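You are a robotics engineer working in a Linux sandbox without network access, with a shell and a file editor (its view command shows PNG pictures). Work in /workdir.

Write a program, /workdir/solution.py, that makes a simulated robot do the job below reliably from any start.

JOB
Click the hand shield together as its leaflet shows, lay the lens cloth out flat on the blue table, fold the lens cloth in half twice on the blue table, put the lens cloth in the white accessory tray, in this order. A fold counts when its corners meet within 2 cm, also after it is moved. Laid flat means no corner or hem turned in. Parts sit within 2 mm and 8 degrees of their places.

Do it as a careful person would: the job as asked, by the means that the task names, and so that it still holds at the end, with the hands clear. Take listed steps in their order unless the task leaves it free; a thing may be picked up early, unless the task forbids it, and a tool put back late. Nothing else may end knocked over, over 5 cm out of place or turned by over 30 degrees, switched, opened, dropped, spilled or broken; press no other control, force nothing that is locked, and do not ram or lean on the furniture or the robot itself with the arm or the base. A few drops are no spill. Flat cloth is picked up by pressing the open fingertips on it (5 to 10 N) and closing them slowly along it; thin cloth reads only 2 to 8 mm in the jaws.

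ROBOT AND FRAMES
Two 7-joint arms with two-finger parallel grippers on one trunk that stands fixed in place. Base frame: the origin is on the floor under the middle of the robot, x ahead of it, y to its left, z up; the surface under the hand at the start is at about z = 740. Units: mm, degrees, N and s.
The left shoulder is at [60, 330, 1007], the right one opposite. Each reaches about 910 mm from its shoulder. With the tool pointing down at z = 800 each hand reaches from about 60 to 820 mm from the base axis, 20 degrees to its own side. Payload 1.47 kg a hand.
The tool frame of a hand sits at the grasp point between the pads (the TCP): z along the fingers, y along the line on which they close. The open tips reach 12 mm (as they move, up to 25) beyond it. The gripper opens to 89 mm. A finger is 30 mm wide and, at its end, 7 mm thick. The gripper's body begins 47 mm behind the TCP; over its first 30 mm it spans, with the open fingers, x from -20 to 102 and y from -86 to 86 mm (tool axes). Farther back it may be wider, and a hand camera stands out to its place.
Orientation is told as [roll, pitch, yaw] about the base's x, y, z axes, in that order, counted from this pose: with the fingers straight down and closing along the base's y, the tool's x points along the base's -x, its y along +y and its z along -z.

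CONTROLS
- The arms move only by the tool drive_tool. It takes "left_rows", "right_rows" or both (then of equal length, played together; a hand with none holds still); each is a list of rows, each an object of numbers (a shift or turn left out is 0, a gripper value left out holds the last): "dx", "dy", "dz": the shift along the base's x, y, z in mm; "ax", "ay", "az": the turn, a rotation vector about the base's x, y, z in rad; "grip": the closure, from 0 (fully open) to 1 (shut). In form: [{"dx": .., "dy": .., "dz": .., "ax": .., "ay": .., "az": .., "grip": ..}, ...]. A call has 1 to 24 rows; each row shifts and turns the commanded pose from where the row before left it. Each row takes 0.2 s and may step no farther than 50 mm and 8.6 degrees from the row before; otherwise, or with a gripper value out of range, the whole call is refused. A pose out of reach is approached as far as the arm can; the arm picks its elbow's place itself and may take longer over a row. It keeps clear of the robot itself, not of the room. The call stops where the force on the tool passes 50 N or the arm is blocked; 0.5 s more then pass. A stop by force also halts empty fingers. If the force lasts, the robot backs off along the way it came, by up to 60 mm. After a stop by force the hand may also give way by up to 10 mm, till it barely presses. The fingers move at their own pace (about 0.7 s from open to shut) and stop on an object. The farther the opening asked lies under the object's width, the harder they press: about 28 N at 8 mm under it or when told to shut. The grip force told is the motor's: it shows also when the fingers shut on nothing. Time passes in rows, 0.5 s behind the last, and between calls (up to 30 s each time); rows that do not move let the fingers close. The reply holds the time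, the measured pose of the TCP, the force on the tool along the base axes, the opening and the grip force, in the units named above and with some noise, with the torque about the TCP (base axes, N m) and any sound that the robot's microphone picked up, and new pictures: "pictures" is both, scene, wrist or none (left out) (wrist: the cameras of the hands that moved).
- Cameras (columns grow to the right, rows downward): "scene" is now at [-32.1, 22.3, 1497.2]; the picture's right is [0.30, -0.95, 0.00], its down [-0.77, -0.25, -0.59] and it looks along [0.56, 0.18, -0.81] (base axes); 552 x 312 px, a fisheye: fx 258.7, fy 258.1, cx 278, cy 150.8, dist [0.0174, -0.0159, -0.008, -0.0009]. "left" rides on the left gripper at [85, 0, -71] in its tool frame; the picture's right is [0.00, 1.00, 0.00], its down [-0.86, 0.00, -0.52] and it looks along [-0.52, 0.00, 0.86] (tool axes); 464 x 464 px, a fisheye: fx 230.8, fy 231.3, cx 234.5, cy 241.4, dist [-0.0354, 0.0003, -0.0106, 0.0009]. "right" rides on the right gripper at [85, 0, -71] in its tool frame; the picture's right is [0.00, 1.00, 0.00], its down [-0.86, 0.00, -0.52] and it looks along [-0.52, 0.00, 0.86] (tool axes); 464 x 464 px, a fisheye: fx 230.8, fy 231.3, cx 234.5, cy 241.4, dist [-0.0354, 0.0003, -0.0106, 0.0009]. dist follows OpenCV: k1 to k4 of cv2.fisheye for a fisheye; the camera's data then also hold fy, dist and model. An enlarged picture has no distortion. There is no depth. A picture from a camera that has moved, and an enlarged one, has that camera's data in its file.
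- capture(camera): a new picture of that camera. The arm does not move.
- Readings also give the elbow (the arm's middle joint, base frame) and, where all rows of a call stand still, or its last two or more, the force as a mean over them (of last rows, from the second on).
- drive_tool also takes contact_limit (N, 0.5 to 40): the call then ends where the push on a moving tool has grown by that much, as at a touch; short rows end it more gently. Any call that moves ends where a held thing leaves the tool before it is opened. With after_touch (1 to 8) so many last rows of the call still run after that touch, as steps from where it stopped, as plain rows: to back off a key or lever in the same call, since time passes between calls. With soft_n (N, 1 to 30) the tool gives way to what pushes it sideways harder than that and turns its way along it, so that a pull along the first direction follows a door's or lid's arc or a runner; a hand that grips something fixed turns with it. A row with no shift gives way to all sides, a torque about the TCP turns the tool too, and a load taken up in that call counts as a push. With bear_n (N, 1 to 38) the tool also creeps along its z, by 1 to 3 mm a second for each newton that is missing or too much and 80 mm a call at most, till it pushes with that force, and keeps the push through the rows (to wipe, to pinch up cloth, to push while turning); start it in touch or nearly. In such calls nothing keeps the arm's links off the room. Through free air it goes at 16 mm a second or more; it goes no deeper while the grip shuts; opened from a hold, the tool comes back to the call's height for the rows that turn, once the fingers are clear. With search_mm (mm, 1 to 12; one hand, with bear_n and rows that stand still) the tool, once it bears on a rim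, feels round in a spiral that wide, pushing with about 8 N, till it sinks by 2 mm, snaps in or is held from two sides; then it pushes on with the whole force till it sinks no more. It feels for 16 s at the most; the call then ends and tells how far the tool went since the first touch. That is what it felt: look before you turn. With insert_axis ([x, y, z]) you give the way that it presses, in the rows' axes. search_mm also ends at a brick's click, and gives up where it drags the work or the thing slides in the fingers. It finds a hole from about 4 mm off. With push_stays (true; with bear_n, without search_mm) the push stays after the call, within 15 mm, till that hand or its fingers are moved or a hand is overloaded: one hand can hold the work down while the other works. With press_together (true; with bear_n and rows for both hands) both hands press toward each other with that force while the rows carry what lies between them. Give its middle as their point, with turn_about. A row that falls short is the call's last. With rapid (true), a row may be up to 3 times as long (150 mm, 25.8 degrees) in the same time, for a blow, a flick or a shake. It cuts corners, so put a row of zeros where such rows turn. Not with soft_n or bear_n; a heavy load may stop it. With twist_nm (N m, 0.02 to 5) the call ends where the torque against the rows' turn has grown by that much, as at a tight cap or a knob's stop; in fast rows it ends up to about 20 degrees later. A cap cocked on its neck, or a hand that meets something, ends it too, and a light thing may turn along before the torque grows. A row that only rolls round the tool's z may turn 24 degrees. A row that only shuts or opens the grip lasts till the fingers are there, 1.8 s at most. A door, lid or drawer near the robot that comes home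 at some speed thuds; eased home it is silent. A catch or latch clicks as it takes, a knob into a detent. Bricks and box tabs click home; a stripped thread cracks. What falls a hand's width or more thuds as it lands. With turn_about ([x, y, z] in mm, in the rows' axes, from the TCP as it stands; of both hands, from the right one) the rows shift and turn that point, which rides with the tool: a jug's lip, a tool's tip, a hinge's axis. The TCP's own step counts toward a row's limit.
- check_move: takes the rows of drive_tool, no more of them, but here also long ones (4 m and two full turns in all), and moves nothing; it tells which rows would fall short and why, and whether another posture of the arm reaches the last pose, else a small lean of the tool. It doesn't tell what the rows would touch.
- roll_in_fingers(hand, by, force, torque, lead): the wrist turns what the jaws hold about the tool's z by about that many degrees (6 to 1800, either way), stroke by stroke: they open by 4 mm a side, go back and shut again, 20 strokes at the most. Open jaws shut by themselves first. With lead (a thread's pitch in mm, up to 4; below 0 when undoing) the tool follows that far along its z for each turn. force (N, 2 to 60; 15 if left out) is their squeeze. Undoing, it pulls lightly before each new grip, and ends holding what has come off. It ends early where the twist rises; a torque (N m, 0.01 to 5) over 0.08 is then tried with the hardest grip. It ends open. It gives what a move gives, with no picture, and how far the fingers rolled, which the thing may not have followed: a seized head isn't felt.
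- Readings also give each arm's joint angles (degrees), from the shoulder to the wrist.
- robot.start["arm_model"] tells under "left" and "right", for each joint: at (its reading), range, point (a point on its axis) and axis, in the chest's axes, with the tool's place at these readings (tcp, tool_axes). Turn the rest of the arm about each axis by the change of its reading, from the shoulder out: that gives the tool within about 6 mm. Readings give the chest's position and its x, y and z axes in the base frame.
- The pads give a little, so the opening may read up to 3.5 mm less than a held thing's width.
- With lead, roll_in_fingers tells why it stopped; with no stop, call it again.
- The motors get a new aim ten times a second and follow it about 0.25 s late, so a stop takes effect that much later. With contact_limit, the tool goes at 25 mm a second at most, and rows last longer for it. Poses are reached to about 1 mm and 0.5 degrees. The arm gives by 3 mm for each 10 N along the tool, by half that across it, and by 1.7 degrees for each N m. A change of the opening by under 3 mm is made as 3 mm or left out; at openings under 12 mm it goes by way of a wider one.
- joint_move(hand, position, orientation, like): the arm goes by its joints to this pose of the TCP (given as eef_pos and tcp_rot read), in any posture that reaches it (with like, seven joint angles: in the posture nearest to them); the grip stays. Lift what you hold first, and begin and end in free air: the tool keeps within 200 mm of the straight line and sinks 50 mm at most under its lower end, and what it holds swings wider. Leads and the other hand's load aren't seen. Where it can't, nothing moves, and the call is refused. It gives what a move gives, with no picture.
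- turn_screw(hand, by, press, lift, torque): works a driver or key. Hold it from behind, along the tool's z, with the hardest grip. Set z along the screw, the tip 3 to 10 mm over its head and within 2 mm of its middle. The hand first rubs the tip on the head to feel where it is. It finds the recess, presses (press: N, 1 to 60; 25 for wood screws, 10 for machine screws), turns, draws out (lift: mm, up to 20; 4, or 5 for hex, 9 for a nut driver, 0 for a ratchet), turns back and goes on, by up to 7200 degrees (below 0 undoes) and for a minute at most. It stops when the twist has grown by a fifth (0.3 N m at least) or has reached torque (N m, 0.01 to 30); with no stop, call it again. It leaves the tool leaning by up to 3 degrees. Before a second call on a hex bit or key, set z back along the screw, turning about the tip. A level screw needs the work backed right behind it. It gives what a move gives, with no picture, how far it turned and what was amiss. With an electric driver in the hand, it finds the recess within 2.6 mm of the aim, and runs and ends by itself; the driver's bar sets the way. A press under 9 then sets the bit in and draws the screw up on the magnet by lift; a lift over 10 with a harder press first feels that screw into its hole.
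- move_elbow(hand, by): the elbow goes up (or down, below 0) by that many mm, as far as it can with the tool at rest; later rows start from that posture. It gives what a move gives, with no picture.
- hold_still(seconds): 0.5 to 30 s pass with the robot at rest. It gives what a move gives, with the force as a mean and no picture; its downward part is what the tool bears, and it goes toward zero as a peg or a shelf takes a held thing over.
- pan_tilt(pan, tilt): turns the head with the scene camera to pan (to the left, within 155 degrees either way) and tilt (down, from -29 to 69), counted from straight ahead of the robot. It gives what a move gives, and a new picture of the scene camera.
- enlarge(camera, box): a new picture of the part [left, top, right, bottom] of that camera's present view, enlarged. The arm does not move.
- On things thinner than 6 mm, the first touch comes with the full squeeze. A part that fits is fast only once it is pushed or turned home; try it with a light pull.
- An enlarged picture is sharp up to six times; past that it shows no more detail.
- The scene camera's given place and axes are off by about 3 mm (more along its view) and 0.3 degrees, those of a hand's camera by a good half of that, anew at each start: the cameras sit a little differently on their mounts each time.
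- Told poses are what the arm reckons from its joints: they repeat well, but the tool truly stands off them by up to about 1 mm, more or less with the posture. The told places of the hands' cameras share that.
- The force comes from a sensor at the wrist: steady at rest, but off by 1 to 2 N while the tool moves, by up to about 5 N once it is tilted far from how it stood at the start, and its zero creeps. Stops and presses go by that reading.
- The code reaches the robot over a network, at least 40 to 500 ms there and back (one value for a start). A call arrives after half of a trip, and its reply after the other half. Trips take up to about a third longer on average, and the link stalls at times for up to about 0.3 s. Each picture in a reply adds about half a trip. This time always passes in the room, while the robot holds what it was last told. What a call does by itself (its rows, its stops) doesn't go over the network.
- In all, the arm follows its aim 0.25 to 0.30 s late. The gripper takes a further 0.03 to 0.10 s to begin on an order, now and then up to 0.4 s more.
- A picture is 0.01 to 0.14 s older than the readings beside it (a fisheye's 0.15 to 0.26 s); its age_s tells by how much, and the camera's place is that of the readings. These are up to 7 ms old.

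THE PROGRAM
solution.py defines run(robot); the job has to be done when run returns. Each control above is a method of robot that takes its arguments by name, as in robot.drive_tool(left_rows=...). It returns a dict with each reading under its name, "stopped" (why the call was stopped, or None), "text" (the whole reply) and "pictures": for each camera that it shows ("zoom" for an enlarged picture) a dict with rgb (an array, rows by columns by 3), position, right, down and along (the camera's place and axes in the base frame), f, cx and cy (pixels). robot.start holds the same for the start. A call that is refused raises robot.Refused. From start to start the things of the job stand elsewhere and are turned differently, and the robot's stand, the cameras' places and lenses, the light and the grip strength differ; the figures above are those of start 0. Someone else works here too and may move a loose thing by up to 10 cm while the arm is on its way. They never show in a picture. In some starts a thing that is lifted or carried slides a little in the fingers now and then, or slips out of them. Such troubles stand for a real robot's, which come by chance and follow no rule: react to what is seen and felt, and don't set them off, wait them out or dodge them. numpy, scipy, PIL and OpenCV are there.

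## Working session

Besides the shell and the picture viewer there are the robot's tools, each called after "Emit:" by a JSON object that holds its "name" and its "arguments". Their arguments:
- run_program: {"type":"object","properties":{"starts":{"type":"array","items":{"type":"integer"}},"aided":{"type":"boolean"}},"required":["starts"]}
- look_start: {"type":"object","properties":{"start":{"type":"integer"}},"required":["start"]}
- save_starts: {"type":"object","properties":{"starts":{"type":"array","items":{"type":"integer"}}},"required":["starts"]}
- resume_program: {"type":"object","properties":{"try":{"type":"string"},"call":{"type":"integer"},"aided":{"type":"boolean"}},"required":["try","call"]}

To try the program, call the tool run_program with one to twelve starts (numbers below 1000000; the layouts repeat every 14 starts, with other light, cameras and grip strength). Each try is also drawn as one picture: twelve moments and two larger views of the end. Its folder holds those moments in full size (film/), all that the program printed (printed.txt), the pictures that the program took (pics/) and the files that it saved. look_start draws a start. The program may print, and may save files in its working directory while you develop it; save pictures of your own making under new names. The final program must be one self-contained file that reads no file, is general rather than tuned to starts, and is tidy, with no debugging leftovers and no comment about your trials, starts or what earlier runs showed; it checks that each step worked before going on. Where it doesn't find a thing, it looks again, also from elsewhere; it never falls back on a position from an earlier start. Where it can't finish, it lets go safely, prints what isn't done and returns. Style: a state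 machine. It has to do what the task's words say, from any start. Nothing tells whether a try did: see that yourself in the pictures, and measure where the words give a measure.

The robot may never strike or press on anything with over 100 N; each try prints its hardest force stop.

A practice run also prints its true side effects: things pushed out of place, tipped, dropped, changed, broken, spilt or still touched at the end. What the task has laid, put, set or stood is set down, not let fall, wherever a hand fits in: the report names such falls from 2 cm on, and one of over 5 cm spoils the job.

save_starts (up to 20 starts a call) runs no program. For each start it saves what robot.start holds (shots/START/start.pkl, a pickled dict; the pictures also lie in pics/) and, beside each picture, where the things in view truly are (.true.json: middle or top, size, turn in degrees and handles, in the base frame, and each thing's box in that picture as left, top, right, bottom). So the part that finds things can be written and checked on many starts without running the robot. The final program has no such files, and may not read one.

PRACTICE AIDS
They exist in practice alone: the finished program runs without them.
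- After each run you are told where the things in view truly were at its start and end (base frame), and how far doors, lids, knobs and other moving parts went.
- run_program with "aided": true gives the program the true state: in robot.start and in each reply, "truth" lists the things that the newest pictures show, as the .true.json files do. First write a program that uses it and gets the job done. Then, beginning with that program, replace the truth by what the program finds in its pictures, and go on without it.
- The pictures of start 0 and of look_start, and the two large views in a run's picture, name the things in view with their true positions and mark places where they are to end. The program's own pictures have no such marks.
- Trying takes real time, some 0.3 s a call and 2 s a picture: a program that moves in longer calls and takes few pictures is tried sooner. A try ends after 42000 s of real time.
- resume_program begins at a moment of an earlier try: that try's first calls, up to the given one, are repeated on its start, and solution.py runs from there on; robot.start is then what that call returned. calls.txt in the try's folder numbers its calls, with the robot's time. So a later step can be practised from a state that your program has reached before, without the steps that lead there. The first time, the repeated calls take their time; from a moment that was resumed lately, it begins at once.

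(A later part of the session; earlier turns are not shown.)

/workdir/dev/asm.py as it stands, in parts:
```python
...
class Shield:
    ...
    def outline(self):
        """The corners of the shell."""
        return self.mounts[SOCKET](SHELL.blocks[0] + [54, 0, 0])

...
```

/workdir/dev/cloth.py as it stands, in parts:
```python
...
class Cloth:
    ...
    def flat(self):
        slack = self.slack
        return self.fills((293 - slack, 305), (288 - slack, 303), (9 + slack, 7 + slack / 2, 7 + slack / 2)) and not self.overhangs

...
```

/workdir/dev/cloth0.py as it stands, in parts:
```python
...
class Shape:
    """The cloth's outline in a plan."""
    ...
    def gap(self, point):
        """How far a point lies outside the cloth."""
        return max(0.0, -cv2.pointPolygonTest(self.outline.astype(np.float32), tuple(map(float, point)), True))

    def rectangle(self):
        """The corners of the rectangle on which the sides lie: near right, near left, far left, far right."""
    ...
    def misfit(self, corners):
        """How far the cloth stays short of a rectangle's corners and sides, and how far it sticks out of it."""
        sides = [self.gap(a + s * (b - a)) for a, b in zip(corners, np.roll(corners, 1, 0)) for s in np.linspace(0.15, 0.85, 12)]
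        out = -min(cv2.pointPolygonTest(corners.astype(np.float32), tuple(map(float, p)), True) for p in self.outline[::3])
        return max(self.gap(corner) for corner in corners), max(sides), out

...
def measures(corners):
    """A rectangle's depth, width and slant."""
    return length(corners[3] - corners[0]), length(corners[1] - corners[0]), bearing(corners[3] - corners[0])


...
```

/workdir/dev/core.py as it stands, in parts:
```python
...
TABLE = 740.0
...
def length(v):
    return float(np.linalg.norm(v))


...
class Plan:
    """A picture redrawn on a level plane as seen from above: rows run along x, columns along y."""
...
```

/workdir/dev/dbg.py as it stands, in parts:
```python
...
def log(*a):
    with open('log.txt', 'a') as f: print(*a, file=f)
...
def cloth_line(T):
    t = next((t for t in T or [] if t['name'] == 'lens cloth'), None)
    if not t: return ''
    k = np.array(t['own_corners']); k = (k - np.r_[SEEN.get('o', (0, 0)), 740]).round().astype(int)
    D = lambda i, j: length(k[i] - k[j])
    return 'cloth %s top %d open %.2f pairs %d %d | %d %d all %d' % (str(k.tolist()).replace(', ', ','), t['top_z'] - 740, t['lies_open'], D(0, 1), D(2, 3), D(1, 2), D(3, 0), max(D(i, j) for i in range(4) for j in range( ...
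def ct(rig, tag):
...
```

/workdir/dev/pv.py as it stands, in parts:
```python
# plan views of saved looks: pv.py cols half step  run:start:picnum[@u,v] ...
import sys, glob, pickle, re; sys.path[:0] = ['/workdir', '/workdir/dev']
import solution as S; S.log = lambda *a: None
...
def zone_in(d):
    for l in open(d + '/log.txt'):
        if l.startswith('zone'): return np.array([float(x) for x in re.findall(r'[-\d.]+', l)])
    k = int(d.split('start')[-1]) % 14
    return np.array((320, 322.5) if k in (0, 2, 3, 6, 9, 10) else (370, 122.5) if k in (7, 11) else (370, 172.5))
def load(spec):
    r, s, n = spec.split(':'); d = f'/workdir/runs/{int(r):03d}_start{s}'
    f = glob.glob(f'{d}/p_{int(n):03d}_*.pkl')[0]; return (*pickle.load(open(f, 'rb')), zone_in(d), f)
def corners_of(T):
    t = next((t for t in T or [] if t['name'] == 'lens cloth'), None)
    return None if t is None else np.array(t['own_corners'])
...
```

Emit:
{"name": "resume_program", "arguments": {"try": "044_start148", "call": 125, "aided": true}}

```text
start 148: the program ran to its end; ended at 307 s after 59 calls; force stops 0; side effects: hs tray was pushed out of place; picture: runs/047_start148/film.png
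truly, at the start (base frame, mm): clear cover glass middle [690.0, -138.0, 759.0], turned -90.0 degrees; dark green filter glass middle [610.0, -138.0, 759.0], turned -90.0 degrees; clear cover glass middle [530.0, -138.0, 759.0], turned -90.0 degrees; yellow glass retainer middle [448.0, -138.0, 756.0], turned -90.0 degrees; black shield grip middle [434.0, 55.0, 771.0], turned 0.0 degrees; lens cloth middle [574.0, 271.0, 760.0], its own corners [[549.0, 383.0, 741.0], [624.0, 298.0, 742.0], [525.0, 169.0, 755.0], [575.0, 186.0, 791.0]], 21% lying open; blue table top [720.0, 340.0, 740.0], turned -90.0 degrees; white accessory tray top [552.0, 615.0, 744.0], turned -71.0 degrees; short kitting board middle [570.0, -20.0, 749.0], turned -90.0 degrees; hand shield middle [604.0, 58.0, 766.0], turned -90.0 degrees
truly, at the end (base frame, mm): clear cover glass middle [690.0, -138.0, 759.0], turned -90.0 degrees; dark green filter glass middle [610.0, -138.0, 759.0], turned -90.0 degrees; clear cover glass middle [530.0, -138.0, 759.0], turned -90.0 degrees; yellow glass retainer middle [448.0, -138.0, 756.0], turned -90.0 degrees; black shield grip middle [434.0, 55.0, 771.0], turned 0.0 degrees; lens cloth middle [516.0, 399.0, 741.0], its own corners [[371.0, 534.0, 756.0], [371.0, 250.0, 741.0], [668.0, 259.0, 741.0], [658.0, 553.0, 744.0]], 99% lying open; blue table top [720.0, 340.0, 740.0], turned -90.0 degrees; white accessory tray top [501.0, 685.0, 744.0], turned -90.0 degrees; white accessory tray middle [501.0, 685.0, 755.0], turned -90.0 degrees; orange t-shirt middle [907.0, 707.0, 784.0], its own corners (two of the hem, then the upper outer ends) [[813.0, 699.0, 743.0], [918.0, 726.0, 742.0], [826.0, 579.0, 752.0], [838.0, 767.0, 741.0]], the middle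 of its top edge [1017.0, 676.0, 744.0], 12% lying open; short kitting board middle [570.0, -20.0, 749.0], turned -90.0 degrees; hand shield middle [604.0, 58.0, 766.0], turned -90.0 degrees; shield leaflet middle [873.0, 232.0, 873.0], turned -88.0 degrees; folded orange t-shirt middle [616.0, 958.0, 749.0], turned -91.0 degrees; folded orange t-shirt middle [610.0, 966.0, 769.0], turned -89.0 degrees
begin t209 [[12.0, 311.0, 15.0], [19.0, 25.0, 1.0], [317.0, 40.0, 1.0], [298.0, 327.0, 15.0]]
   F [-1.6 -0.7 11. ] [-10.  80. -10.] 25.5
   open 1.5s 41.4 [-1.  -0.9 10.4] [ 60. 150. -10.] 23.600000000000023
c0 (225, 24, 12, 40) t224 [[11.0, 313.0, 14.0], [19.0, 25.0, 1.0], [317.0, 40.0, 1.0], [298.0, 327.0, 15.0]]
   F [-0.2 -3.6 12.6] [ 90. 120.  20.] 25.299999999999955
   open 1.2s 31.1 [ 0.5 -1.2  9.3] [120.  20.  10.] 24.200000000000045
c0 (135, 24, 12, 30) t233 [[5.0, 317.0, 17.0], [16.0, 28.0, 1.0], [310.0, 49.0, 1.0], [290.0, 333.0, 15.0]]
   F [-2.  -3.2 12.3] [30. 90. 10.] 25.399999999999977
   open 1.4s 58.1 [-1.5 -0.8  9. ] [ 90.  60. -10.] 20.899999999999977
c0 (225, 30, 12, 56) t241 [[0.0, 323.0, 14.0], [13.0, 31.0, 1.0], [307.0, 50.0, 1.0], [287.0, 336.0, 15.0]]
   F [-2.7 -2.2 12.3] [ 70. 130.  20.] 25.399999999999977
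   open 5.8s 41.1 [ 0.4 -0.5  6.7] [120.  60.  10.] 23.700000000000045
c0 (180, 20, 12, 40) t252 [[-6.0, 331.0, 15.0], [-2.0, 48.0, 1.0], [294.0, 60.0, 1.0], [278.0, 346.0, 15.0]]
   F [-2.1 -2.7 12.5] [20. 30. 20.] 25.299999999999955
   open 5.8s 40.7 [ 0.4 -0.3  5.4] [ 110. -120.   20.] 23.100000000000023
c0 (270, 20, 12, 40) t264 [[-20.0, 346.0, 13.0], [-14.0, 58.0, 1.0], [281.0, 73.0, 1.0], [266.0, 358.0, 15.0]]
   F [-2.9 -1.3 12.2] [100.  10.   0.] 25.5
   open 5.8s 31.1 [-0.2 -1.2 10.1] [110. -40.   0.] 24.100000000000023
c3 (225, 24, 12, 30) t294 [[-9.0, 353.0, 16.0], [-7.0, 70.0, 1.0], [289.0, 79.0, 1.0], [277.0, 371.0, 6.0]]
   F [-3.2 -1.6 12.8] [10. 40.  0.] 25.600000000000023
   open 5.8s 41.1 [ 0.9 -0.2  8. ] [ 50. -30.  10.] 23.200000000000045
c3 (135, 24, 12, 40) t307 [[-1.0, 362.0, 16.0], [-1.0, 78.0, 1.0], [296.0, 87.0, 1.0], [286.0, 381.0, 4.0]]
```

```bash
cd /workdir; python3 dev/pv.py 3 32 0.16 47:148:1@raw 47:148:2@raw 47:148:3@raw 47:148:4@raw 47:148:5@raw 47:148:6@raw
```

```text
(no output)
```

View /workdir/pics/m.png

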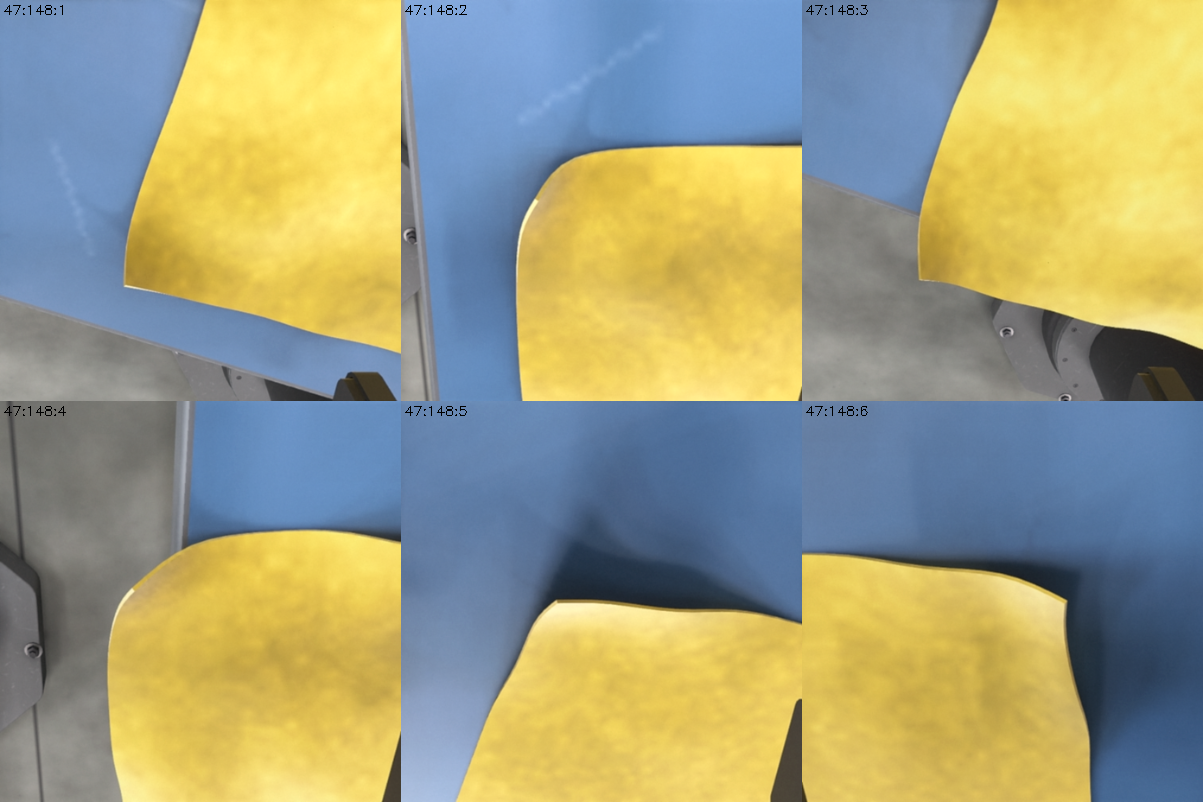

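```bash
cd /workdir; cat > dev/v55.py <<'EOF'
import sys,glob,json,numpy as np
for run in sys.argv[1:]:
  for d in sorted(glob.glob('/workdir/runs/%03d_start*'%int(run))):
    try: R=[json.loads(l) for l in open(d+'/fold.jsonl')]
    except Exception: continue
    out=[]
    for r in R:
        k=np.array(r['k']); D=lambda i,j: np.linalg.norm(k[i]-k[j]); z=' '.join('%2d'%x for x in k[:,2])
        if r['tag']=='flat': out.append('\n     flat[%s] misfit %s'%(z,np.round(r['misfit']).astype(int)))
        if r['tag']=='strip': out.append('strip[%s] %d %d'%(z,D(0,2),D(1,3)))
        if r['tag']=='refolded': out.append('R')
        if r['tag'] in('packet','stowed'): out.append('%s[%s] %d'%(r['tag'][0].upper(),z,max(D(i,j) for i in range(4) for j in range(i))))
    print(d[-12:],' '.join(out))
EOF
python3 dev/v55.py 36 37 38 39 40 41 44
```

```text
041_start144 
     flat[ 1  5 16  3] misfit [5 3 3] strip[ 2  5  1  1] 2 6 P[ 3  1  2  1] 9 S[ 3  1  2  1] 10
041_start145 
     flat[ 5  9  7  1] misfit [8 4 5] strip[ 9  8  1  2] 12 8 P[ 7  1  0  1] 194 
     flat[ 1  1  1  7] misfit [7 4 7] strip[ 1  2  1  1] 5 3 P[ 4  9  5 12] 121
041_start146 
     flat[ 1  1  1  3] misfit [8 3 5] strip[ 2  1  2  1] 9 5 P[ 3  5  1 15] 188 
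     flat[ 1  7  8  9] misfit [8 4 7] strip[ 1  5  0  1] 14 10 P[ 2  1  1  2] 25 S[ 8  5  8  7] 24
041_start147 
     flat[16  7  6  2] misfit [8 5 6] strip[18  5  1  1] 19 13 P[24  1  4  3] 24 S[23  1  5  5] 34
044_start148 
     flat[ 1 15  1 15] misfit [4 2 3] strip[ 1 17  1  1] 2 17 R R 
     flat[ 1 13  1  7] misfit [7 3 4] strip[ 5 13  1  1] 4 16 R R R
044_start151 
     flat[ 1 10  6  6] misfit [6 4 5] strip[ 5 11  1  1] 9 11 R R P[ 6  1  1  1] 53 S[11  5  5  5] 53
044_start152 
     flat[ 4  1  2 16] misfit [4 3 5] strip[ 7  3  1  1] 9 6 R R 
     flat[ 1  1 13  1] misfit [6 3 6] strip[ 1  2  1  1] 3 12 R P[10  1  1  1] 13 S[12  5  7  6] 8
044_start154 
     flat[ 3 15  1  4] misfit [10  6  5] strip[ 9 21  1  6] 10 15 P[12  1  3  1] 20 S[11  5  5  5] 10
044_start155 
     flat[ 2  1  1 17] misfit [6 3 3] strip[ 2  1  1  1] 4 6 R R 
     flat[13  1 10 12] misfit [10  5  6] strip[15  1  1  1] 21 8
044_start156 
     flat[ 1 14  6 12] misfit [5 2 4] strip[ 6 17  1  1] 9 16 R R R
044_start158 
     flat[ 1  4  2  3] misfit [8 6 5] strip[ 3  6  3  1] 8 8 R R 
     flat[ 3  6  1  4] misfit [6 5 4] strip[ 5  9  3  1] 2 8 R R P[10  1  1  4] 116
044_start159 
     flat[ 2  1  1 13] misfit [6 5 5] strip[ 3  2  2  1] 1 20 R P[17  8 15 16] 32 S[20 11 17 23] 34
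```

```bash
cd /workdir; cat > dev/v56.py <<'EOF'
import sys; sys.path.insert(0,'/workdir/dev')
from pv import *
rows=[]
for run in sys.argv[1:]:
  for d in sorted(glob.glob('/workdir/runs/%03d_start*'%int(run))):
    o=zone_in(d)
    for f in sorted(glob.glob(d+'/p_*_survey.pkl')):
        pic,pos,axes,op,T=pickle.load(open(f,'rb')); K=corners_of(T)
        t=next((t for t in T or [] if t['name']=='lens cloth'),None)
        if t is None or t['lies_open']<0.9: continue
        plan=Plan(pic,o+[170,195],235,TABLE+2)
        try:
            s=Shape(plan,(plan.y>o[1]-25)&(plan.x>o[0]-25)); c=s.rectangle()
        except Trouble: continue
        if s.outline[:,0].min()<o[0]-3: continue
        m=s.misfit(c); dep,wid,sl=measures(c); e=[]
        for i,q in enumerate(c):
            j=np.argmin(np.linalg.norm(K[:,:2]-q,axis=1)); e.append('%2.0f/%2.0f/%2.0f'%(s.gap(q),length(K[j,:2]-q),K[j,2]-740))
        print(d[-12:].replace('_start',':'),f.split('p_')[-1][:3],'%.0fx%.0f'%(dep,wid),'side %2.0f out %2.0f'%m[1:],'open %.2f top %2d'%(t['lies_open'],t['top_z']-740),' '.join(e))
EOF
python3 dev/v56.py 41 44
```

```text
041:138 072 285x289 side 14 out 10 open 0.91 top 24 11/10/ 1  4/ 9/16  5/12/18 24/53/ 1
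041:138 073 284x291 side 10 out 10 open 0.92 top 24  8/ 6/ 1  3/ 9/15  6/13/17 22/51/ 1
041:138 094 295x287 side  6 out  8 open 0.96 top 19  3/12/19  1/ 3/ 1  3/ 3/ 1  4/12/14
041:139 062 293x292 side 18 out  7 open 0.95 top 14  7/ 7/ 1  7/ 6/ 1 30/62/ 1  4/ 5/ 6
041:139 074 284x288 side  5 out  5 open 0.94 top 18  5/ 7/ 2  2/ 8/16  5/ 6/ 8  2/16/ 1
041:139 075 288x293 side  6 out  4 open 0.95 top 16  8/ 8/ 1  1/ 9/16  7/ 7/ 4  4/ 4/ 1
041:140 074 293x287 side 14 out 11 open 0.93 top 26  2/ 7/13 11/10/ 1  3/10/ 8 21/32/ 1
041:140 075 289x294 side  3 out  9 open 0.96 top 17  3/ 5/11  8/ 6/ 1  1/ 7/ 7 12/13/ 1
041:140 079 279x289 side  8 out  6 open 0.91 top 21  0/ 3/ 1  2/ 5/ 1  2/18/ 1 20/45/ 1
041:141 046 295x270 side  7 out 17 open 0.90 top 17  5/28/ 1 10/15/ 1  9/11/ 1  6/14/ 1
041:141 050 273x290 side  8 out 17 open 0.90 top 15 12/19/ 4  3/ 6/ 2  0/14/ 9  8/37/ 1
041:141 054 294x271 side 11 out 16 open 0.91 top 26  2/13/ 2  0/ 4/ 6  5/10/ 9 14/23/ 2
041:141 061 283x285 side 14 out 10 open 0.90 top 16  0/ 3/ 3  3/ 9/ 6  0/ 5/14 24/55/ 1
041:141 087 298x284 side 19 out  9 open 0.93 top 22  7/14/ 7 30/68/11  2/ 1/ 1 14/23/22
041:141 091 298x292 side  6 out  6 open 0.97 top 23  6/ 8/ 1 11/12/ 1  9/ 9/ 1  7/19/23
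041:143 067 296x291 side  9 out  4 open 0.97 top 10  3/ 1/ 1  0/ 1/ 4  3/ 3/ 2 36/68/ 1
041:143 076 295x290 side 12 out  6 open 0.95 top 10  3/ 1/ 1  0/ 3/ 1 38/71/ 4  2/ 6/ 1
041:143 081 282x290 side 16 out 16 open 0.91 top 33  3/ 7/ 4  5/ 4/ 1  7/18/ 1 30/35/ 1
041:143 082 288x292 side 11 out 10 open 0.94 top 24  6/ 9/ 2  6/ 4/ 1  3/11/ 1 15/29/ 1
041:144 053 298x290 side  3 out  3 open 0.97 top 16  1/ 3/ 1  0/ 0/ 5  5/ 6/ 3  1/ 7/16
041:145 049 297x289 side  4 out  5 open 0.97 top  9  2/ 2/ 5  0/ 2/ 9  8/ 8/ 1  2/ 3/ 7
041:145 085 289x293 side 15 out  6 open 0.93 top 24  7/11/ 3  7/11/ 5  0/ 4/ 9 17/22/ 1
041:145 089 297x290 side  4 out  7 open 0.97 top  7  2/ 3/ 1  3/ 2/ 1  3/ 7/ 7  7/ 6/ 1
041:146 048 296x289 side  3 out  5 open 0.97 top  8  8/ 8/ 1  0/ 6/ 1  6/ 7/ 3  5/ 8/ 1
041:146 073 273x292 side  6 out 20 open 0.93 top 22  7/ 8/ 8  1/ 2/ 1  8/22/ 6  5/19/ 6
041:146 077 296x290 side  4 out  7 open 0.98 top 10  4/ 4/ 1  0/ 3/ 7  8/11/ 9  3/ 9/ 8
041:147 042 290x289 side  7 out  9 open 0.96 top 20 16/24/19  1/ 3/ 5  3/ 9/ 1 10/ 5/ 5
041:147 046 296x288 side  5 out  6 open 0.97 top 16  0/ 4/16  0/ 2/ 7  2/ 3/ 2  8/12/ 6
044:148 019 297x291 side  2 out  3 open 0.99 top 15  4/ 5/ 1  0/ 5/15  2/ 7/15  4/ 3/ 1
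044:148 047 297x290 side  3 out  4 open 0.98 top 13  3/ 5/ 1  1/ 6/13  2/ 6/ 7  7/ 7/ 1
044:150 037 290x283 side 12 out 14 open 0.92 top 29  3/ 8/ 5  5/ 6/ 1 11/10/ 1 12/ 9/ 1
044:150 038 289x292 side  7 out  5 open 0.95 top 17  7/ 7/ 3  1/ 0/ 1 12/11/ 1  8/18/ 1
044:150 042 298x291 side  5 out  4 open 0.97 top 13  2/ 5/ 6  0/ 2/ 3 13/19/ 1  5/ 5/ 1
044:150 046 298x290 side  5 out  4 open 0.98 top 12  1/ 4/ 8  0/ 3/ 1 13/17/ 1  6/ 9/ 1
044:151 047 296x290 side  4 out  5 open 0.95 top 10  5/ 5/ 1  0/ 2/10  6/ 7/ 6  6/ 7/ 6
044:152 018 295x289 side  3 out  5 open 0.97 top 16  2/ 3/ 4  0/ 6/ 1  3/10/16  4/ 4/ 2
044:152 059 296x287 side  3 out  6 open 0.96 top 14  5/ 3/ 1  2/ 4/ 1  3/ 5/ 1  6/10/13
044:153 028 290x294 side  8 out  6 open 0.96 top 16 20/29/ 4  2/ 2/ 2  2/ 7/ 3  3/ 3/ 2
044:153 045 296x287 side  4 out  5 open 0.96 top 13 15/26/ 7  0/ 5/ 5  5/ 7/ 1  1/ 4/10
044:153 049 296x286 side 12 out  6 open 0.94 top 16 11/19/ 2  2/ 3/ 1  2/ 4/ 1 17/22/ 5
044:153 053 272x289 side  4 out 16 open 0.90 top 20  9/10/ 1  0/ 3/ 1  8/33/ 2  0/ 6/ 1
044:153 057 278x286 side 12 out  8 open 0.90 top 21  2/ 3/ 1  0/ 6/ 1 26/65/ 1  6/24/ 2
044:154 073 296x291 side  6 out  5 open 0.96 top 15  2/ 2/ 3  1/ 9/15 10/12/ 4  4/ 4/ 1
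044:155 039 295x290 side  3 out  3 open 0.98 top 17  3/ 3/ 2  0/ 1/ 1  0/ 5/17  6/ 3/ 1
044:155 066 296x289 side  3 out  5 open 0.97 top 13  0/ 1/ 4  0/ 5/ 1 12/17/11  4/ 6/ 8
044:155 072 296x288 side  5 out  6 open 0.95 top 13  2/ 6/13  0/ 6/ 1 10/15/12  6/ 8/10
044:156 041 295x291 side  2 out  4 open 0.98 top 14  5/ 6/ 1  0/ 7/14  4/ 8/12  3/ 5/ 6
044:156 073 295x287 side  6 out  5 open 0.94 top 18  2/ 3/ 1  0/ 3/ 8 33/58/ 1 12/20/18
044:157 027 291x287 side  6 out  7 open 0.94 top 20 16/26/20  0/ 5/ 7 10/10/ 1  5/ 4/ 1
044:157 028 289x293 side  8 out  7 open 0.95 top 20 16/27/20  0/ 5/ 6 12/12/ 1  6/ 5/ 1
044:157 032 295x289 side  3 out  5 open 0.97 top 19 13/24/19  0/ 4/ 8  7/ 6/ 1  4/ 6/ 4
044:157 036 287x288 side 12 out  9 open 0.93 top 20  2/ 7/ 7  5/ 4/ 1  5/11/ 9 16/29/19
044:157 040 295x288 side  5 out  5 open 0.96 top 20  0/ 3/ 7  2/ 3/ 1  4/ 5/ 5 19/32/20
044:157 044 292x285 side 15 out  6 open 0.94 top 20  0/ 5/ 6  0/ 3/ 1 29/57/ 1 18/33/20
044:158 026 297x291 side  6 out  5 open 0.98 top 10  7/ 4/ 1  0/ 2/ 4  8/ 9/ 3  6/ 9/ 2
044:158 062 295x288 side  5 out  4 open 0.96 top  9  3/ 1/ 3  0/ 2/ 6  6/ 7/ 4  6/ 5/ 1
044:159 058 296x289 side  5 out  5 open 0.98 top 13  2/ 1/ 2  6/ 8/ 1  2/ 6/13  4/ 3/ 1
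```

```bash
cd /workdir; cat > dev/v57.py <<'EOF'
import sys,glob,re,json,numpy as np
for run in sys.argv[1:]:
  for d in sorted(glob.glob('/workdir/runs/%03d_start*'%int(run))):
    try: L=[l for l in open(d+'/log.txt') if not re.match(r't[-\d]',l)]
    except Exception: continue
    last=None
    for l in L:
        m=re.match(r'  pic (\d+)_\w+ cloth (\S+) top (\d+) open ([\d.]+) .* all (\d+)',l)
        if m: last=m
        m=re.search(r'area ([\d.]+) .*size \[(.*?)\] misfit \[(.*?)\]',l)
        if m and last:
            s=[float(x) for x in m[2].split()]
            if 125<s[0]<180 and 125<s[1]<180 and float(m[1])>0.2: print(d[-12:],last[1],'all',last[5].rjust(3),'top',last[3],'size',s,'misfit',m[3],'z',[k[2] for k in json.loads(last[2])])
EOF
python3 dev/v57.py $(seq 30 44); grep -h '"stowed"\|"corner"' runs/04[14]*/fold.jsonl | python3 -c "
import sys,json,numpy as np
for l in sys.stdin:
    r=json.loads(l); k=np.array(r['k']); c=np.array(r['rect']); a=max(np.linalg.norm(p-q) for p in k for q in k)
    print(r['tag'],r.get('tray',''),'all %.0f'%a,'size %.0f %.0f'%(np.linalg.norm(c[3]-c[0]),np.linalg.norm(c[1]-c[0])),np.round(r['misfit']),r.get('scatter',''),r.get('curl',''),r.get('short',''),k[:,2])"; cat dev/tray.py
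```

```text
038_start100 011 all 134 top 59 size [146.0, 150.0, -29.0] misfit 32. 19. 11. z [6, 0, 11, 10]
038_start100 018 all 150 top 39 size [166.0, 135.0, -7.0] misfit 24. 21. 25. z [1, 3, 8, 1]
038_start101 052 all  33 top 27 size [155.0, 154.0, -3.0] misfit 14.  6. 11. z [4, 1, 5, 5]
038_start102 033 all  31 top 24 size [153.0, 161.0, -2.0] misfit 15.  6.  5. z [1, 1, 1, 15]
038_start103 045 all 146 top 43 size [162.0, 160.0, -29.0] misfit 54. 46. 27. z [33, 17, 1, 21]
038_start105 022 all 150 top 61 size [153.0, 152.0, 28.0] misfit 28. 19. 14. z [1, 8, 1, 54]
038_start106 028 all 129 top 48 size [158.0, 159.0, -15.0] misfit 20.  7. 14. z [5, 1, 4, 1]
038_start108 022 all  15 top 31 size [151.0, 150.0, -2.0] misfit 13.  5. 10. z [1, 1, 3, 1]
038_start108 026 all  29 top 40 size [156.0, 142.0, 5.0] misfit 11.  6. 10. z [5, 5, 5, 5]
038_start108 028 all 121 top 48 size [174.0, 156.0, 31.0] misfit 19. 11. 22. z [21, 12, 8, 11]
038_start108 030 all  60 top 47 size [139.0, 144.0, -31.0] misfit 19. 14. 17. z [1, 1, 14, 2]
038_start110 009 all 155 top 70 size [136.0, 163.0, -48.0] misfit 35. 33. 24. z [1, 1, 2, 22]
039_start113 035 all 177 top 48 size [140.0, 158.0, 7.0] misfit 27. 15. 19. z [1, 46, 4, 0]
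039_start122 009 all 187 top 68 size [142.0, 159.0, -30.0] misfit 64. 55. 27. z [15, 15, 1, 28]
040_start127 026 all  93 top 22 size [173.0, 167.0, 4.0] misfit 35. 16. 19. z [1, 1, 4, 1]
040_start127 027 all  93 top 22 size [173.0, 167.0, 3.0] misfit 35. 18. 19. z [1, 1, 4, 1]
040_start130 007 all 163 top 39 size [160.0, 137.0, -22.0] misfit 52. 44. 49. z [1, 1, 4, 18]
040_start130 033 all  23 top 23 size [150.0, 153.0, 1.0] misfit 10.  3.  3. z [1, 6, 6, 1]
040_start130 034 all  23 top 23 size [150.0, 153.0, 1.0] misfit 10.  3.  3. z [1, 6, 6, 1]
040_start132 033 all 119 top 28 size [164.0, 148.0, 13.0] misfit 23.  7. 13. z [2, 1, 1, 1]
040_start132 034 all 119 top 28 size [164.0, 147.0, 13.0] misfit 23.  7. 13. z [2, 1, 1, 1]
040_start133 042 all  90 top 26 size [154.0, 165.0, -6.0] misfit 15. 12. 18. z [2, 2, 1, 6]
040_start133 043 all  90 top 26 size [154.0, 165.0, -6.0] misfit 14. 11. 18. z [2, 2, 1, 6]
040_start135 042 all 116 top 57 size [139.0, 127.0, -2.0] misfit 15. 14. 20. z [1, 1, 51, 1]
041_start143 092 all 156 top 47 size [174.0, 164.0, 26.0] misfit 58. 43. 25. z [1, 14, 2, 1]
041_start144 058 all   9 top 22 size [150.0, 153.0, 0.0] misfit 13.  4.  2. z [2, 1, 1, 3]
041_start144 061 all  24 top 28 size [155.0, 161.0, 16.0] misfit 15.  9.  8. z [6, 3, 1, 5]
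041_start145 094 all 121 top 25 size [174.0, 167.0, 0.0] misfit 31. 21. 30. z [4, 5, 12, 9]
041_start146 082 all  25 top 22 size [153.0, 151.0, -0.0] misfit 8. 3. 6. z [1, 2, 1, 2]
041_start147 051 all  24 top 24 size [151.0, 154.0, -2.0] misfit 10.  2.  2. z [1, 3, 4, 24]
041_start147 054 all  34 top 23 size [154.0, 151.0, -17.0] misfit 9. 5. 6. z [1, 5, 5, 23]
044_start149 013 all 149 top 55 size [172.0, 152.0, 45.0] misfit 49. 36. 26. z [10, 19, 1, 1]
044_start151 063 all  53 top 35 size [148.0, 169.0, 4.0] misfit 12.  7. 10. z [1, 1, 1, 6]
044_start152 069 all  13 top 20 size [150.0, 151.0, -2.0] misfit  9.  2. 11. z [1, 1, 10, 1]
044_start152 072 all  13 top 21 size [151.0, 151.0, -3.0] misfit 9. 2. 5. z [1, 2, 8, 1]
044_start154 077 all  20 top 20 size [153.0, 151.0, -9.0] misfit 4. 2. 3. z [3, 1, 1, 12]
044_start154 080 all  18 top 19 size [152.0, 152.0, -7.0] misfit 4. 2. 4. z [4, 1, 1, 8]
044_start156 028 all 127 top 66 size [156.0, 133.0, -9.0] misfit 37. 28. 36. z [4, 2, 21, 3]
044_start159 068 all  32 top 24 size [149.0, 149.0, 1.0] misfit 10.  6.  7. z [17, 8, 16, 15]
044_start159 072 all  37 top 27 size [147.0, 150.0, 1.0] misfit 10.  4.  6. z [8, 4, 10, 7]
stowed  all 10 size 150 153 [13.  4.  2.]    [3. 1. 2. 1.]
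stowed  all 24 size 152 151 [9. 4. 5.]    [8. 5. 8. 7.]
stowed  all 34 size 151 154 [10.  2.  2.]    [23.  1.  5.  5.]
corner False all 54 size 148 169 [12.  7. 10.] 0.0 0.0 [0.0, 0.0] [6. 1. 1. 1.]
stowed  all 53 size 146 161 [12.  9. 10.]    [11.  5.  5.  5.]
corner True all 53 size 146 161 [12.  9. 10.] 5.8 0.0 [2.4, 5.2] [11.  5.  5.  5.]
corner False all 14 size 150 151 [ 9.  2. 11.] 14.1 0.0 [-6.7, 12.3] [10.  1.  1.  1.]
corner False all 14 size 150 151 [ 9.  2. 11.] 8.2 0.0 [-5.8, 5.7] [8. 1. 2. 1.]
stowed  all 9 size 147 147 [7. 3. 4.]    [12.  5.  7.  6.]
corner True all 9 size 147 147 [7. 3. 4.] 10.0 0.0 [8.6, -5.1] [12.  5.  7.  6.]
corner False all 21 size 153 151 [4. 2. 3.] 15.9 0.0 [-15.6, 2.9] [12.  1.  3.  1.]
corner False all 18 size 153 151 [4. 2. 3.] 6.6 0.0 [-6.6, 0.5] [8. 1. 4. 1.]
stowed  all 10 size 138 149 [7. 3. 7.]    [11.  5.  5.  5.]
corner True all 10 size 138 149 [7. 3. 7.] 11.4 0.0 [11.1, -2.6] [11.  5.  5.  5.]
corner False all 32 size 149 149 [10.  6.  7.] 31.8 1.4 [3.5, -2.4] [17.  8. 15. 16.]
corner False all 38 size 149 149 [10.  6.  7.] 15.9 0.0 [-3.7, -15.5] [ 9.  5.  9. 11.]
corner False all 38 size 149 149 [10.  6.  7.] 23.1 0.0 [5.0, -6.6] [ 8.  4.  7. 10.]
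stowed  all 34 size 147 146 [12. 10.  7.]    [20. 11. 17. 23.]
corner True all 34 size 147 146 [12. 10.  7.] 39.7 0.0 [5.1, 11.2] [20. 11. 17. 23.]
corner True all 39 size 147 146 [12. 10.  7.] 18.1 0.0 [-13.1, -3.8] [18.  9. 16. 19.]
corner True all 41 size 147 146 [12. 10.  7.] 0.0 0.0 [0.0, 0.0] [12.  8. 12. 15.]
# ---------------------------------------------------------------- the tray and the free part of the table

def unblue(rgb):
    r, _, b = shades(rgb)
    return np.minimum(r - b, 0)


def blue(rgb):
    r, g, b = shades(rgb)
    return (b > 1.25 * r + 4) & (b > g)


def white(rgb):
    high, low = shades(rgb).max(0), shades(rgb).min(0)
    return (high - low < 0.2 * high) & (high > 90)


TRAY = Model("white tray", unblue, [slab(220, 220, 0, 30)])


class Zone:
    """The free part of the table: u counts from a finger's width inside its front edge, v from the left edge of the board."""

    def __init__(self, arm, shell):
        guess = shell.mean(0)[:2] + [-234, 114]
        for offset in ((140, 170), (110, 110), (150, 240)):
            plan = Plan(look_over(arm, guess + offset, 350), guess + [130, 120], 250, TABLE, 2.0)
            free = biggest(ndimage.binary_opening((blue(plan.rgb) | yellow(plan.rgb)) & plan.seen, iterations=2))
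            if free.sum() * plan.step ** 2 > 70000:
                front = np.median(plan.x[free.argmax(0), 0][free.sum(0) > 100])
                beside = free.any(1) & (np.abs(plan.x[:, 0] - front - 200) < 140)
                edge_y = np.percentile(plan.y[0, free.argmax(1)][beside], 60)
                self.origin = np.array([front + 7, max(edge_y - 2, shell[:, 1].max() + 5)])
                if length(self.origin - guess) < 130:
                    return
        raise Trouble("the free part of the table is not in sight")

    def __call__(self, u, v, height=None):
        return self.origin + [u, v] if height is None else at(self.origin + [u, v], TABLE + height)


class Tray:
    """The tray stands close to the cloth, so it is slid aside by its rim while the cloth is spread."""

    def __init__(self, rig, zone):
        self.arm, self.zone = rig.left, zone
        self.home = self.pose = None
        self.aside = level(zone(130, 512), TABLE, 0)

    def find(self):
        """Measure where the tray stands, and give the picture."""
        guess = self.zone(190, 440) if self.pose is None else self.pose.origin[:2]
        for offset in ((0, -40), (-40, 40), (20, -130)):
            pic = look_over(self.arm, guess + offset, 330)
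            plan = Plan(pic, self.zone(230, 450), (228, 260), TABLE + 22, 2.0)
            off_leaflet = (plan.x < self.zone(375, 0)[0]) | (plan.y > self.zone(0, 330)[1])
            mask = biggest(ndimage.binary_opening(white(plan.rgb) & plan.seen & off_leaflet))
            if hull(mask).sum() * plan.step ** 2 > 30000:
                corners = oblong(plan, mask)
                rough = level(corners.mean(0), TABLE, wrap(bearing(corners[1] - corners[0]), 90))
                pose, share = TRAY.fit(pic, rough, reaches=(14, 8, 6))
                if share > 0.6:
                    self.pose = pose
                    return pic
        raise Trouble("the tray is not in sight")

    def stands_at(self, goal):
        return length(self.pose.origin - goal.origin) < 12 and abs(wrap(self.pose.yaw - goal.yaw, 90)) < 7

    def slide_to(self, goal):
        """Take the tray by its right rim and slide it until it is seen to stand at the goal."""
        arm = self.arm
        for _ in range(4):
            self.find()
            if self.stands_at(goal):
                self.home = self.home or self.pose
                return
            grasp, release = (Pose(pose([0, -107.5, 38]), tool(pose.yaw + 180)) for pose in (self.pose, goal))
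            arm.travel(grasp.origin + 90 * UP, grasp.axes, 36)
            arm.move(grasp.origin + 32 * UP)
            if not arm.feel(grasp.origin, 6.0):
                arm.move(opening=0)
            if 1.5 < arm.opening < 15:
                self.home = self.home or self.pose
                arm.move(release.origin, release.axes, speed=120)
                self.pose = goal
            arm.drive(arm.rows(opening=30) + arm.rows(arm.aim + 85 * UP))
        raise Trouble("the tray does not slide to its place")

    def distance(self, points):
        """How far points lie outside the tray's rim, or inside it if below zero."""
        return np.abs((points - self.pose.origin[:2]) @ self.pose.axes[:2, :2]).max(-1) - TRAY.size[0] / 2
```

```bash
cd /workdir; for s in 044_start152 044_start154 044_start159 044_start151 041_start144 041_start146 041_start147; do echo $s; python3 -c "
import json,numpy as np
R=[json.loads(l) for l in open('runs/$s/fold.jsonl')]
i=max(n for n,r in enumerate(R) if r['tag'] in('strip','refolded') and any(q['tag']=='packet' for q in R[n:]))
for r in R[i:]:
    k=np.array(r['k']); print('  ',r['tag'].ljust(9),r['pic'],k.round().astype(int).tolist(),r.get('how',''),r.get('w',''),r.get('scatter',''),r.get('short',''))
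"; done; ls runs/044_start154/p_07[7-9]* runs/044_start154/p_08*
```

```text
044_start152
   refolded  66 [[-2, 136, 6], [286, 161, 2], [-5, 158, 1], [289, 179, 3]]    
   lifted    68 [[33, 155, 3], [252, 168, 2], [34, 175, 1], [254, 187, 4]] V0 [1.7, 3.2]  
   hung      68 [[-30, 151, -48], [-16, 144, -51], [-17, 157, -57], [-13, 157, -59]]  [1.7, 3.2]  
   packet    69 [[56, 150, 10], [61, 148, 1], [54, 160, 1], [53, 159, 1]]    
   corner    70 [[56, 150, 10], [61, 148, 1], [54, 160, 1], [53, 159, 1]]   14.1 [-6.7, 12.3]
   smoothed  70 [[54, 162, 8], [59, 154, 1], [51, 165, 2], [51, 164, 1]]    
   corner    71 [[54, 162, 8], [59, 154, 1], [51, 165, 2], [51, 164, 1]]   8.2 [-5.8, 5.7]
   stowed    73 [[193, 436, 12], [196, 434, 5], [198, 435, 7], [199, 434, 6]]    
   corner    74 [[193, 436, 12], [196, 434, 5], [198, 435, 7], [199, 434, 6]]   10.0 [8.6, -5.1]
044_start154
   strip     74 [[2, 175, 9], [285, 204, 21], [-5, 174, 1], [286, 208, 6]]    
   lifted    76 [[71, 205, 3], [226, 217, 16], [57, 203, 1], [230, 218, 6]] V30 [2.8, 3.5]  
   hung      76 [[-33, 188, -22], [-7, 179, -32], [-31, 185, -41], [-17, 169, -38]]  [2.8, 3.5]  
   packet    77 [[82, 194, 12], [81, 189, 1], [70, 193, 3], [75, 178, 1]]    
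   corner    78 [[82, 194, 12], [81, 189, 1], [70, 193, 3], [75, 178, 1]]   15.9 [-15.6, 2.9]
   smoothed  78 [[66, 196, 8], [72, 190, 1], [61, 194, 4], [66, 179, 1]]    
   corner    79 [[66, 196, 8], [72, 190, 1], [61, 194, 4], [66, 179, 1]]   6.6 [-6.6, 0.5]
   stowed    81 [[216, 461, 11], [215, 459, 5], [224, 460, 5], [218, 467, 5]]    
   corner    82 [[216, 461, 11], [215, 459, 5], [224, 460, 5], [218, 467, 5]]   11.4 [11.1, -2.6]
044_start159
   refolded  65 [[-17, 138, 2], [257, 170, 3], [-14, 141, 2], [276, 196, 1]]    
   lifted    67 [[20, 158, 3], [227, 171, 4], [22, 162, 2], [247, 196, 1]] V0 [2.0, 2.4]  
   hung      67 [[-33, 170, -48], [-20, 146, -45], [-30, 169, -48], [-32, 151, -70]]  [2.0, 2.4]  
   packet    68 [[53, 170, 17], [70, 145, 8], [61, 174, 15], [40, 153, 16]]    
   corner    69 [[53, 170, 17], [70, 145, 8], [61, 174, 15], [40, 153, 16]]   31.8 [3.5, -2.4]
   smoothed  69 [[29, 188, 9], [56, 162, 5], [43, 191, 9], [23, 170, 11]]    
   corner    70 [[29, 188, 9], [56, 162, 5], [43, 191, 9], [23, 170, 11]]   15.9 [-3.7, -15.5]
   smoothed  70 [[29, 188, 8], [56, 162, 4], [43, 191, 7], [23, 171, 10]]    
   corner    71 [[29, 188, 8], [56, 162, 4], [43, 191, 7], [23, 171, 10]]   23.1 [5.0, -6.6]
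   stowed    73 [[192, 439, 20], [173, 465, 11], [179, 434, 17], [203, 453, 23]]    
   corner    74 [[192, 439, 20], [173, 465, 11], [179, 434, 17], [203, 453, 23]]   39.7 [5.1, 11.2]
   smoothed  74 [[214, 426, 18], [188, 453, 9], [197, 422, 16], [220, 441, 19]]    
   corner    75 [[214, 426, 18], [188, 453, 9], [197, 422, 16], [220, 441, 19]]   18.1 [-13.1, -3.8]
   smoothed  75 [[213, 410, 12], [191, 444, 8], [197, 410, 12], [223, 429, 15]]    
   corner    76 [[213, 410, 12], [191, 444, 8], [197, 410, 12], [223, 429, 15]]   0.0 [0.0, 0.0]
044_start151
   refolded  60 [[15, 96, 4], [286, 186, 4], [-23, 139, 0], [255, 233, 1]]    
   lifted    62 [[51, 118, 4], [246, 183, 4], [17, 161, 1], [216, 227, 1]] V29 [3.0, 2.3]  
   hung      62 [[-41, 124, -36], [-6, 132, -58], [-15, 172, -58], [-13, 170, -60]]  [3.0, 2.3]  
   packet    63 [[59, 123, 6], [51, 130, 1], [47, 175, 1], [46, 170, 1]]    
   corner    64 [[59, 123, 6], [51, 130, 1], [47, 175, 1], [46, 170, 1]]   0.0 [0.0, 0.0]
   stowed    65 [[198, 487, 11], [210, 482, 5], [215, 437, 5], [217, 443, 5]]    
   corner    66 [[198, 487, 11], [210, 482, 5], [215, 437, 5], [217, 443, 5]]   5.8 [2.4, 5.2]
041_start144
   strip     54 [[-4, 172, 2], [290, 212, 5], [-5, 174, 1], [289, 207, 1]]    
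   lifted    56 [[18, 177, 3], [260, 216, 6], [19, 178, 2], [261, 210, 1]]  [2.0, 3.3]  
   hung      56 [[-24, 163, -56], [-6, 174, -56], [-18, 169, -59], [-17, 164, -61]]  [2.0, 3.3]  
   packet    58 [[49, 172, 3], [55, 173, 1], [50, 175, 2], [51, 166, 1]]    
   stowed    60 [[57, 173, 3], [58, 174, 1], [53, 176, 2], [53, 166, 1]] [19, 32]   
041_start146
   strip     78 [[-8, 170, 1], [283, 212, 5], [-18, 160, 0], [274, 209, 1]]    
   lifted    80 [[21, 179, 1], [245, 219, 7], [6, 170, 1], [251, 212, 1]]  [1.8, 3.5]  
   hung      80 [[-23, 174, -42], [-15, 177, -53], [-25, 168, -62], [-23, 160, -61]]  [1.8, 3.5]  
   packet    82 [[62, 181, 2], [49, 171, 1], [44, 171, 1], [46, 161, 2]]    
   stowed    85 [[203, 453, 8], [222, 460, 5], [222, 460, 8], [223, 467, 7]] [27, 46]   
041_start147
   strip     47 [[8, 174, 18], [295, 209, 5], [3, 167, 1], [293, 196, 1]]    
   lifted    49 [[33, 178, 19], [270, 209, 7], [27, 172, 1], [271, 197, 1]]  [3.2, 3.2]  
   hung      49 [[-38, 163, -49], [-5, 168, -59], [-23, 159, -59], [-12, 160, -60]]  [3.2, 3.2]  
   packet    51 [[60, 169, 24], [61, 178, 1], [55, 169, 4], [55, 170, 3]]    
   stowed    53 [[163, 85, 23], [137, 89, 1], [157, 78, 5], [144, 81, 5]] [19, 32]   
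runs/044_start154/p_077_survey.pkl
runs/044_start154/p_078_open_corner.pkl
runs/044_start154/p_079_open_corner.pkl
runs/044_start154/p_080_survey.pkl
runs/044_start154/p_081_find.pkl
runs/044_start154/p_082_open_corner.pkl
runs/044_start154/p_083_find.pkl
runs/044_start154/p_084_find.pkl
```

```bash
cd /workdir; cat > dev/v58.py <<'EOF'
import sys,glob,json,numpy as np
rows=[]
for run in sys.argv[1:]:
  for d in sorted(glob.glob('/workdir/runs/%03d_start*'%int(run))):
    try: R=[json.loads(l) for l in open(d+'/fold.jsonl')]
    except Exception: continue
    for r,q in zip(R,R[1:]):
        if q['tag']=='lifted' and r['tag'] in('strip','refolded'):
            k,l=np.array(r['k']),np.array(q['k']); c=np.array(r['rect']); U=(c[3]-c[0])/np.linalg.norm(c[3]-c[0]); V=np.array([-U[1],U[0]])
            f=lambda p:np.array([p[:2]@U,p[:2]@V])
            off=[(f(k[2])-f(k[0])),(f(k[3])-f(k[1]))]; mv=[f(l[i])-f(k[i]) for i in range(4)]
            rows.append(((off[0][1]+off[1][1])/2,'%s %s %s L-T near %s far %s width %.0f | w %s | T in %4.0f %4.0f  L in %4.0f %4.0f'%(d[-3:],r['tag'][:3],q.get('how','V0').ljust(3),off[0].round(),off[1].round(),np.linalg.norm(c[1]-c[0]),q['w'],mv[0][0],-mv[1][0],mv[2][0],-mv[3][0])))
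for o,s in sorted(rows): print('%5.1f'%o,s)
EOF
python3 dev/v58.py 41 44
```

```text
 -9.5 147 str V0  L-T near [-6. -6.] far [ -4. -13.] width 147 | w [3.2, 3.2] | T in   25   25  L in   24   22
 -5.6 152 str V0  L-T near [-6. -5.] far [-3. -6.] width 147 | w [2.0, 3.2] | T in   51   43  L in   44   39
 -5.5 151 str V62 L-T near [-6. -6.] far [-5. -5.] width 149 | w [2.7, 10.6] | T in   44   36  L in   31   35
 -5.1 146 str V0  L-T near [-11.  -9.] far [-9. -2.] width 146 | w [1.8, 3.5] | T in   30   37  L in   25   22
 -3.6 146 str V0  L-T near [-8. -5.] far [-4. -2.] width 146 | w [1.8, 2.1] | T in   21   28  L in   22   13
 -3.3 152 str V62 L-T near [3. 2.] far [ 9. -8.] width 145 | w [2.3, 8.7] | T in   45   42  L in   39   31
 -2.8 158 str V30 L-T near [-8. -1.] far [-5. -5.] width 147 | w [2.4, 2.8] | T in   62   63  L in   52   49
 -2.1 156 str V0  L-T near [-7. -5.] far [0. 1.] width 147 | w [3.3, 2.0] | T in   34   40  L in   29   22
 -2.0 158 str V0  L-T near [ 1. -1.] far [-0. -3.] width 146 | w [1.6, 2.4] | T in   35   38  L in   34   35
 -1.4 144 str V0  L-T near [-1.  2.] far [-2. -5.] width 148 | w [2.0, 3.3] | T in   22   29  L in   24   27
 -1.2 148 str V30 L-T near [2. 2.] far [11. -4.] width 148 | w [1.5, 4.1] | T in   62   72  L in   59   67
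 -1.2 145 str V0  L-T near [-9.  0.] far [-5. -2.] width 148 | w [2.1, 2.1] | T in   31   32  L in   30   12
 -0.9 155 str V62 L-T near [-4.  0.] far [-6. -2.] width 148 | w [1.9, 11.2] | T in   42   33  L in   35   32
 -0.9 145 str V0  L-T near [-5. -2.] far [3. 1.] width 148 | w [2.7, 2.4] | T in   22   20  L in   21   11
  1.8 154 str V30 L-T near [-7. -0.] far [1. 4.] width 147 | w [2.8, 3.5] | T in   72   57  L in   65   54
  2.7 148 str V0  L-T near [-2. -1.] far [-1.  6.] width 148 | w [1.5, 1.9] | T in   34   40  L in   33   25
  5.2 159 str V62 L-T near [-1. -1.] far [17. 11.] width 147 | w [2.0, 10.5] | T in   36   38  L in   35   33
 12.4 159 ref V0  L-T near [3. 2.] far [23. 22.] width 143 | w [2.0, 2.4] | T in   40   29  L in   39   29
 12.6 156 ref V29 L-T near [-1.  9.] far [ 8. 16.] width 144 | w [3.3, 3.3] | T in   43   34  L in   43   35
 19.6 148 ref V62 L-T near [-0. 20.] far [15. 19.] width 147 | w [3.3, 3.7] | T in   54   51  L in   55   52
 19.9 152 ref V0  L-T near [-1. 22.] far [ 5. 18.] width 144 | w [1.7, 3.2] | T in   37   33  L in   40   34
 20.7 151 ref V0  L-T near [-35.  38.] far [1. 4.] width 145 | w [1.9, 3.0] | T in   33   40  L in   35   39
 21.6 148 ref V0  L-T near [-8. 24.] far [ 4. 20.] width 149 | w [2.2, 2.2] | T in   35   46  L in   38   40
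 22.6 152 ref V29 L-T near [-32.  47.] far [10. -2.] width 143 | w [1.7, 2.0] | T in   31   40  L in   34   41
 24.5 148 ref V29 L-T near [-71.  58.] far [26. -9.] width 147 | w [2.2, 3.3] | T in   35   41  L in   36   39
 24.7 155 ref V0  L-T near [-1. 51.] far [ 2. -1.] width 154 | w [1.2, 3.1] | T in   27   43  L in   33   41
 35.5 158 ref V62 L-T near [ 3. 74.] far [22. -3.] width 150 | w [2.4, 2.8] | T in   43   56  L in   51   58
 38.3 156 ref V30 L-T near [-15.  67.] far [24. 10.] width 156 | w [2.4, 10.3] | T in   43   53  L in   55   54
 46.5 152 ref V30 L-T near [-49.  86.] far [27.  7.] width 160 | w [2.0, 2.3] | T in   34   50  L in   66   56
 47.7 158 ref V29 L-T near [-20.  43.] far [-12.  52.] width 163 | w [1.6, 2.0] | T in   21   31  L in   24   50
 52.2 151 ref V29 L-T near [-26.  51.] far [-18.  53.] width 161 | w [3.0, 2.3] | T in   40   39  L in   44   39
 91.8 158 ref V30 L-T near [-24.  94.] far [-1. 90.] width 164 | w [1.6, 1.6] | T in   25   27  L in   26   69
```

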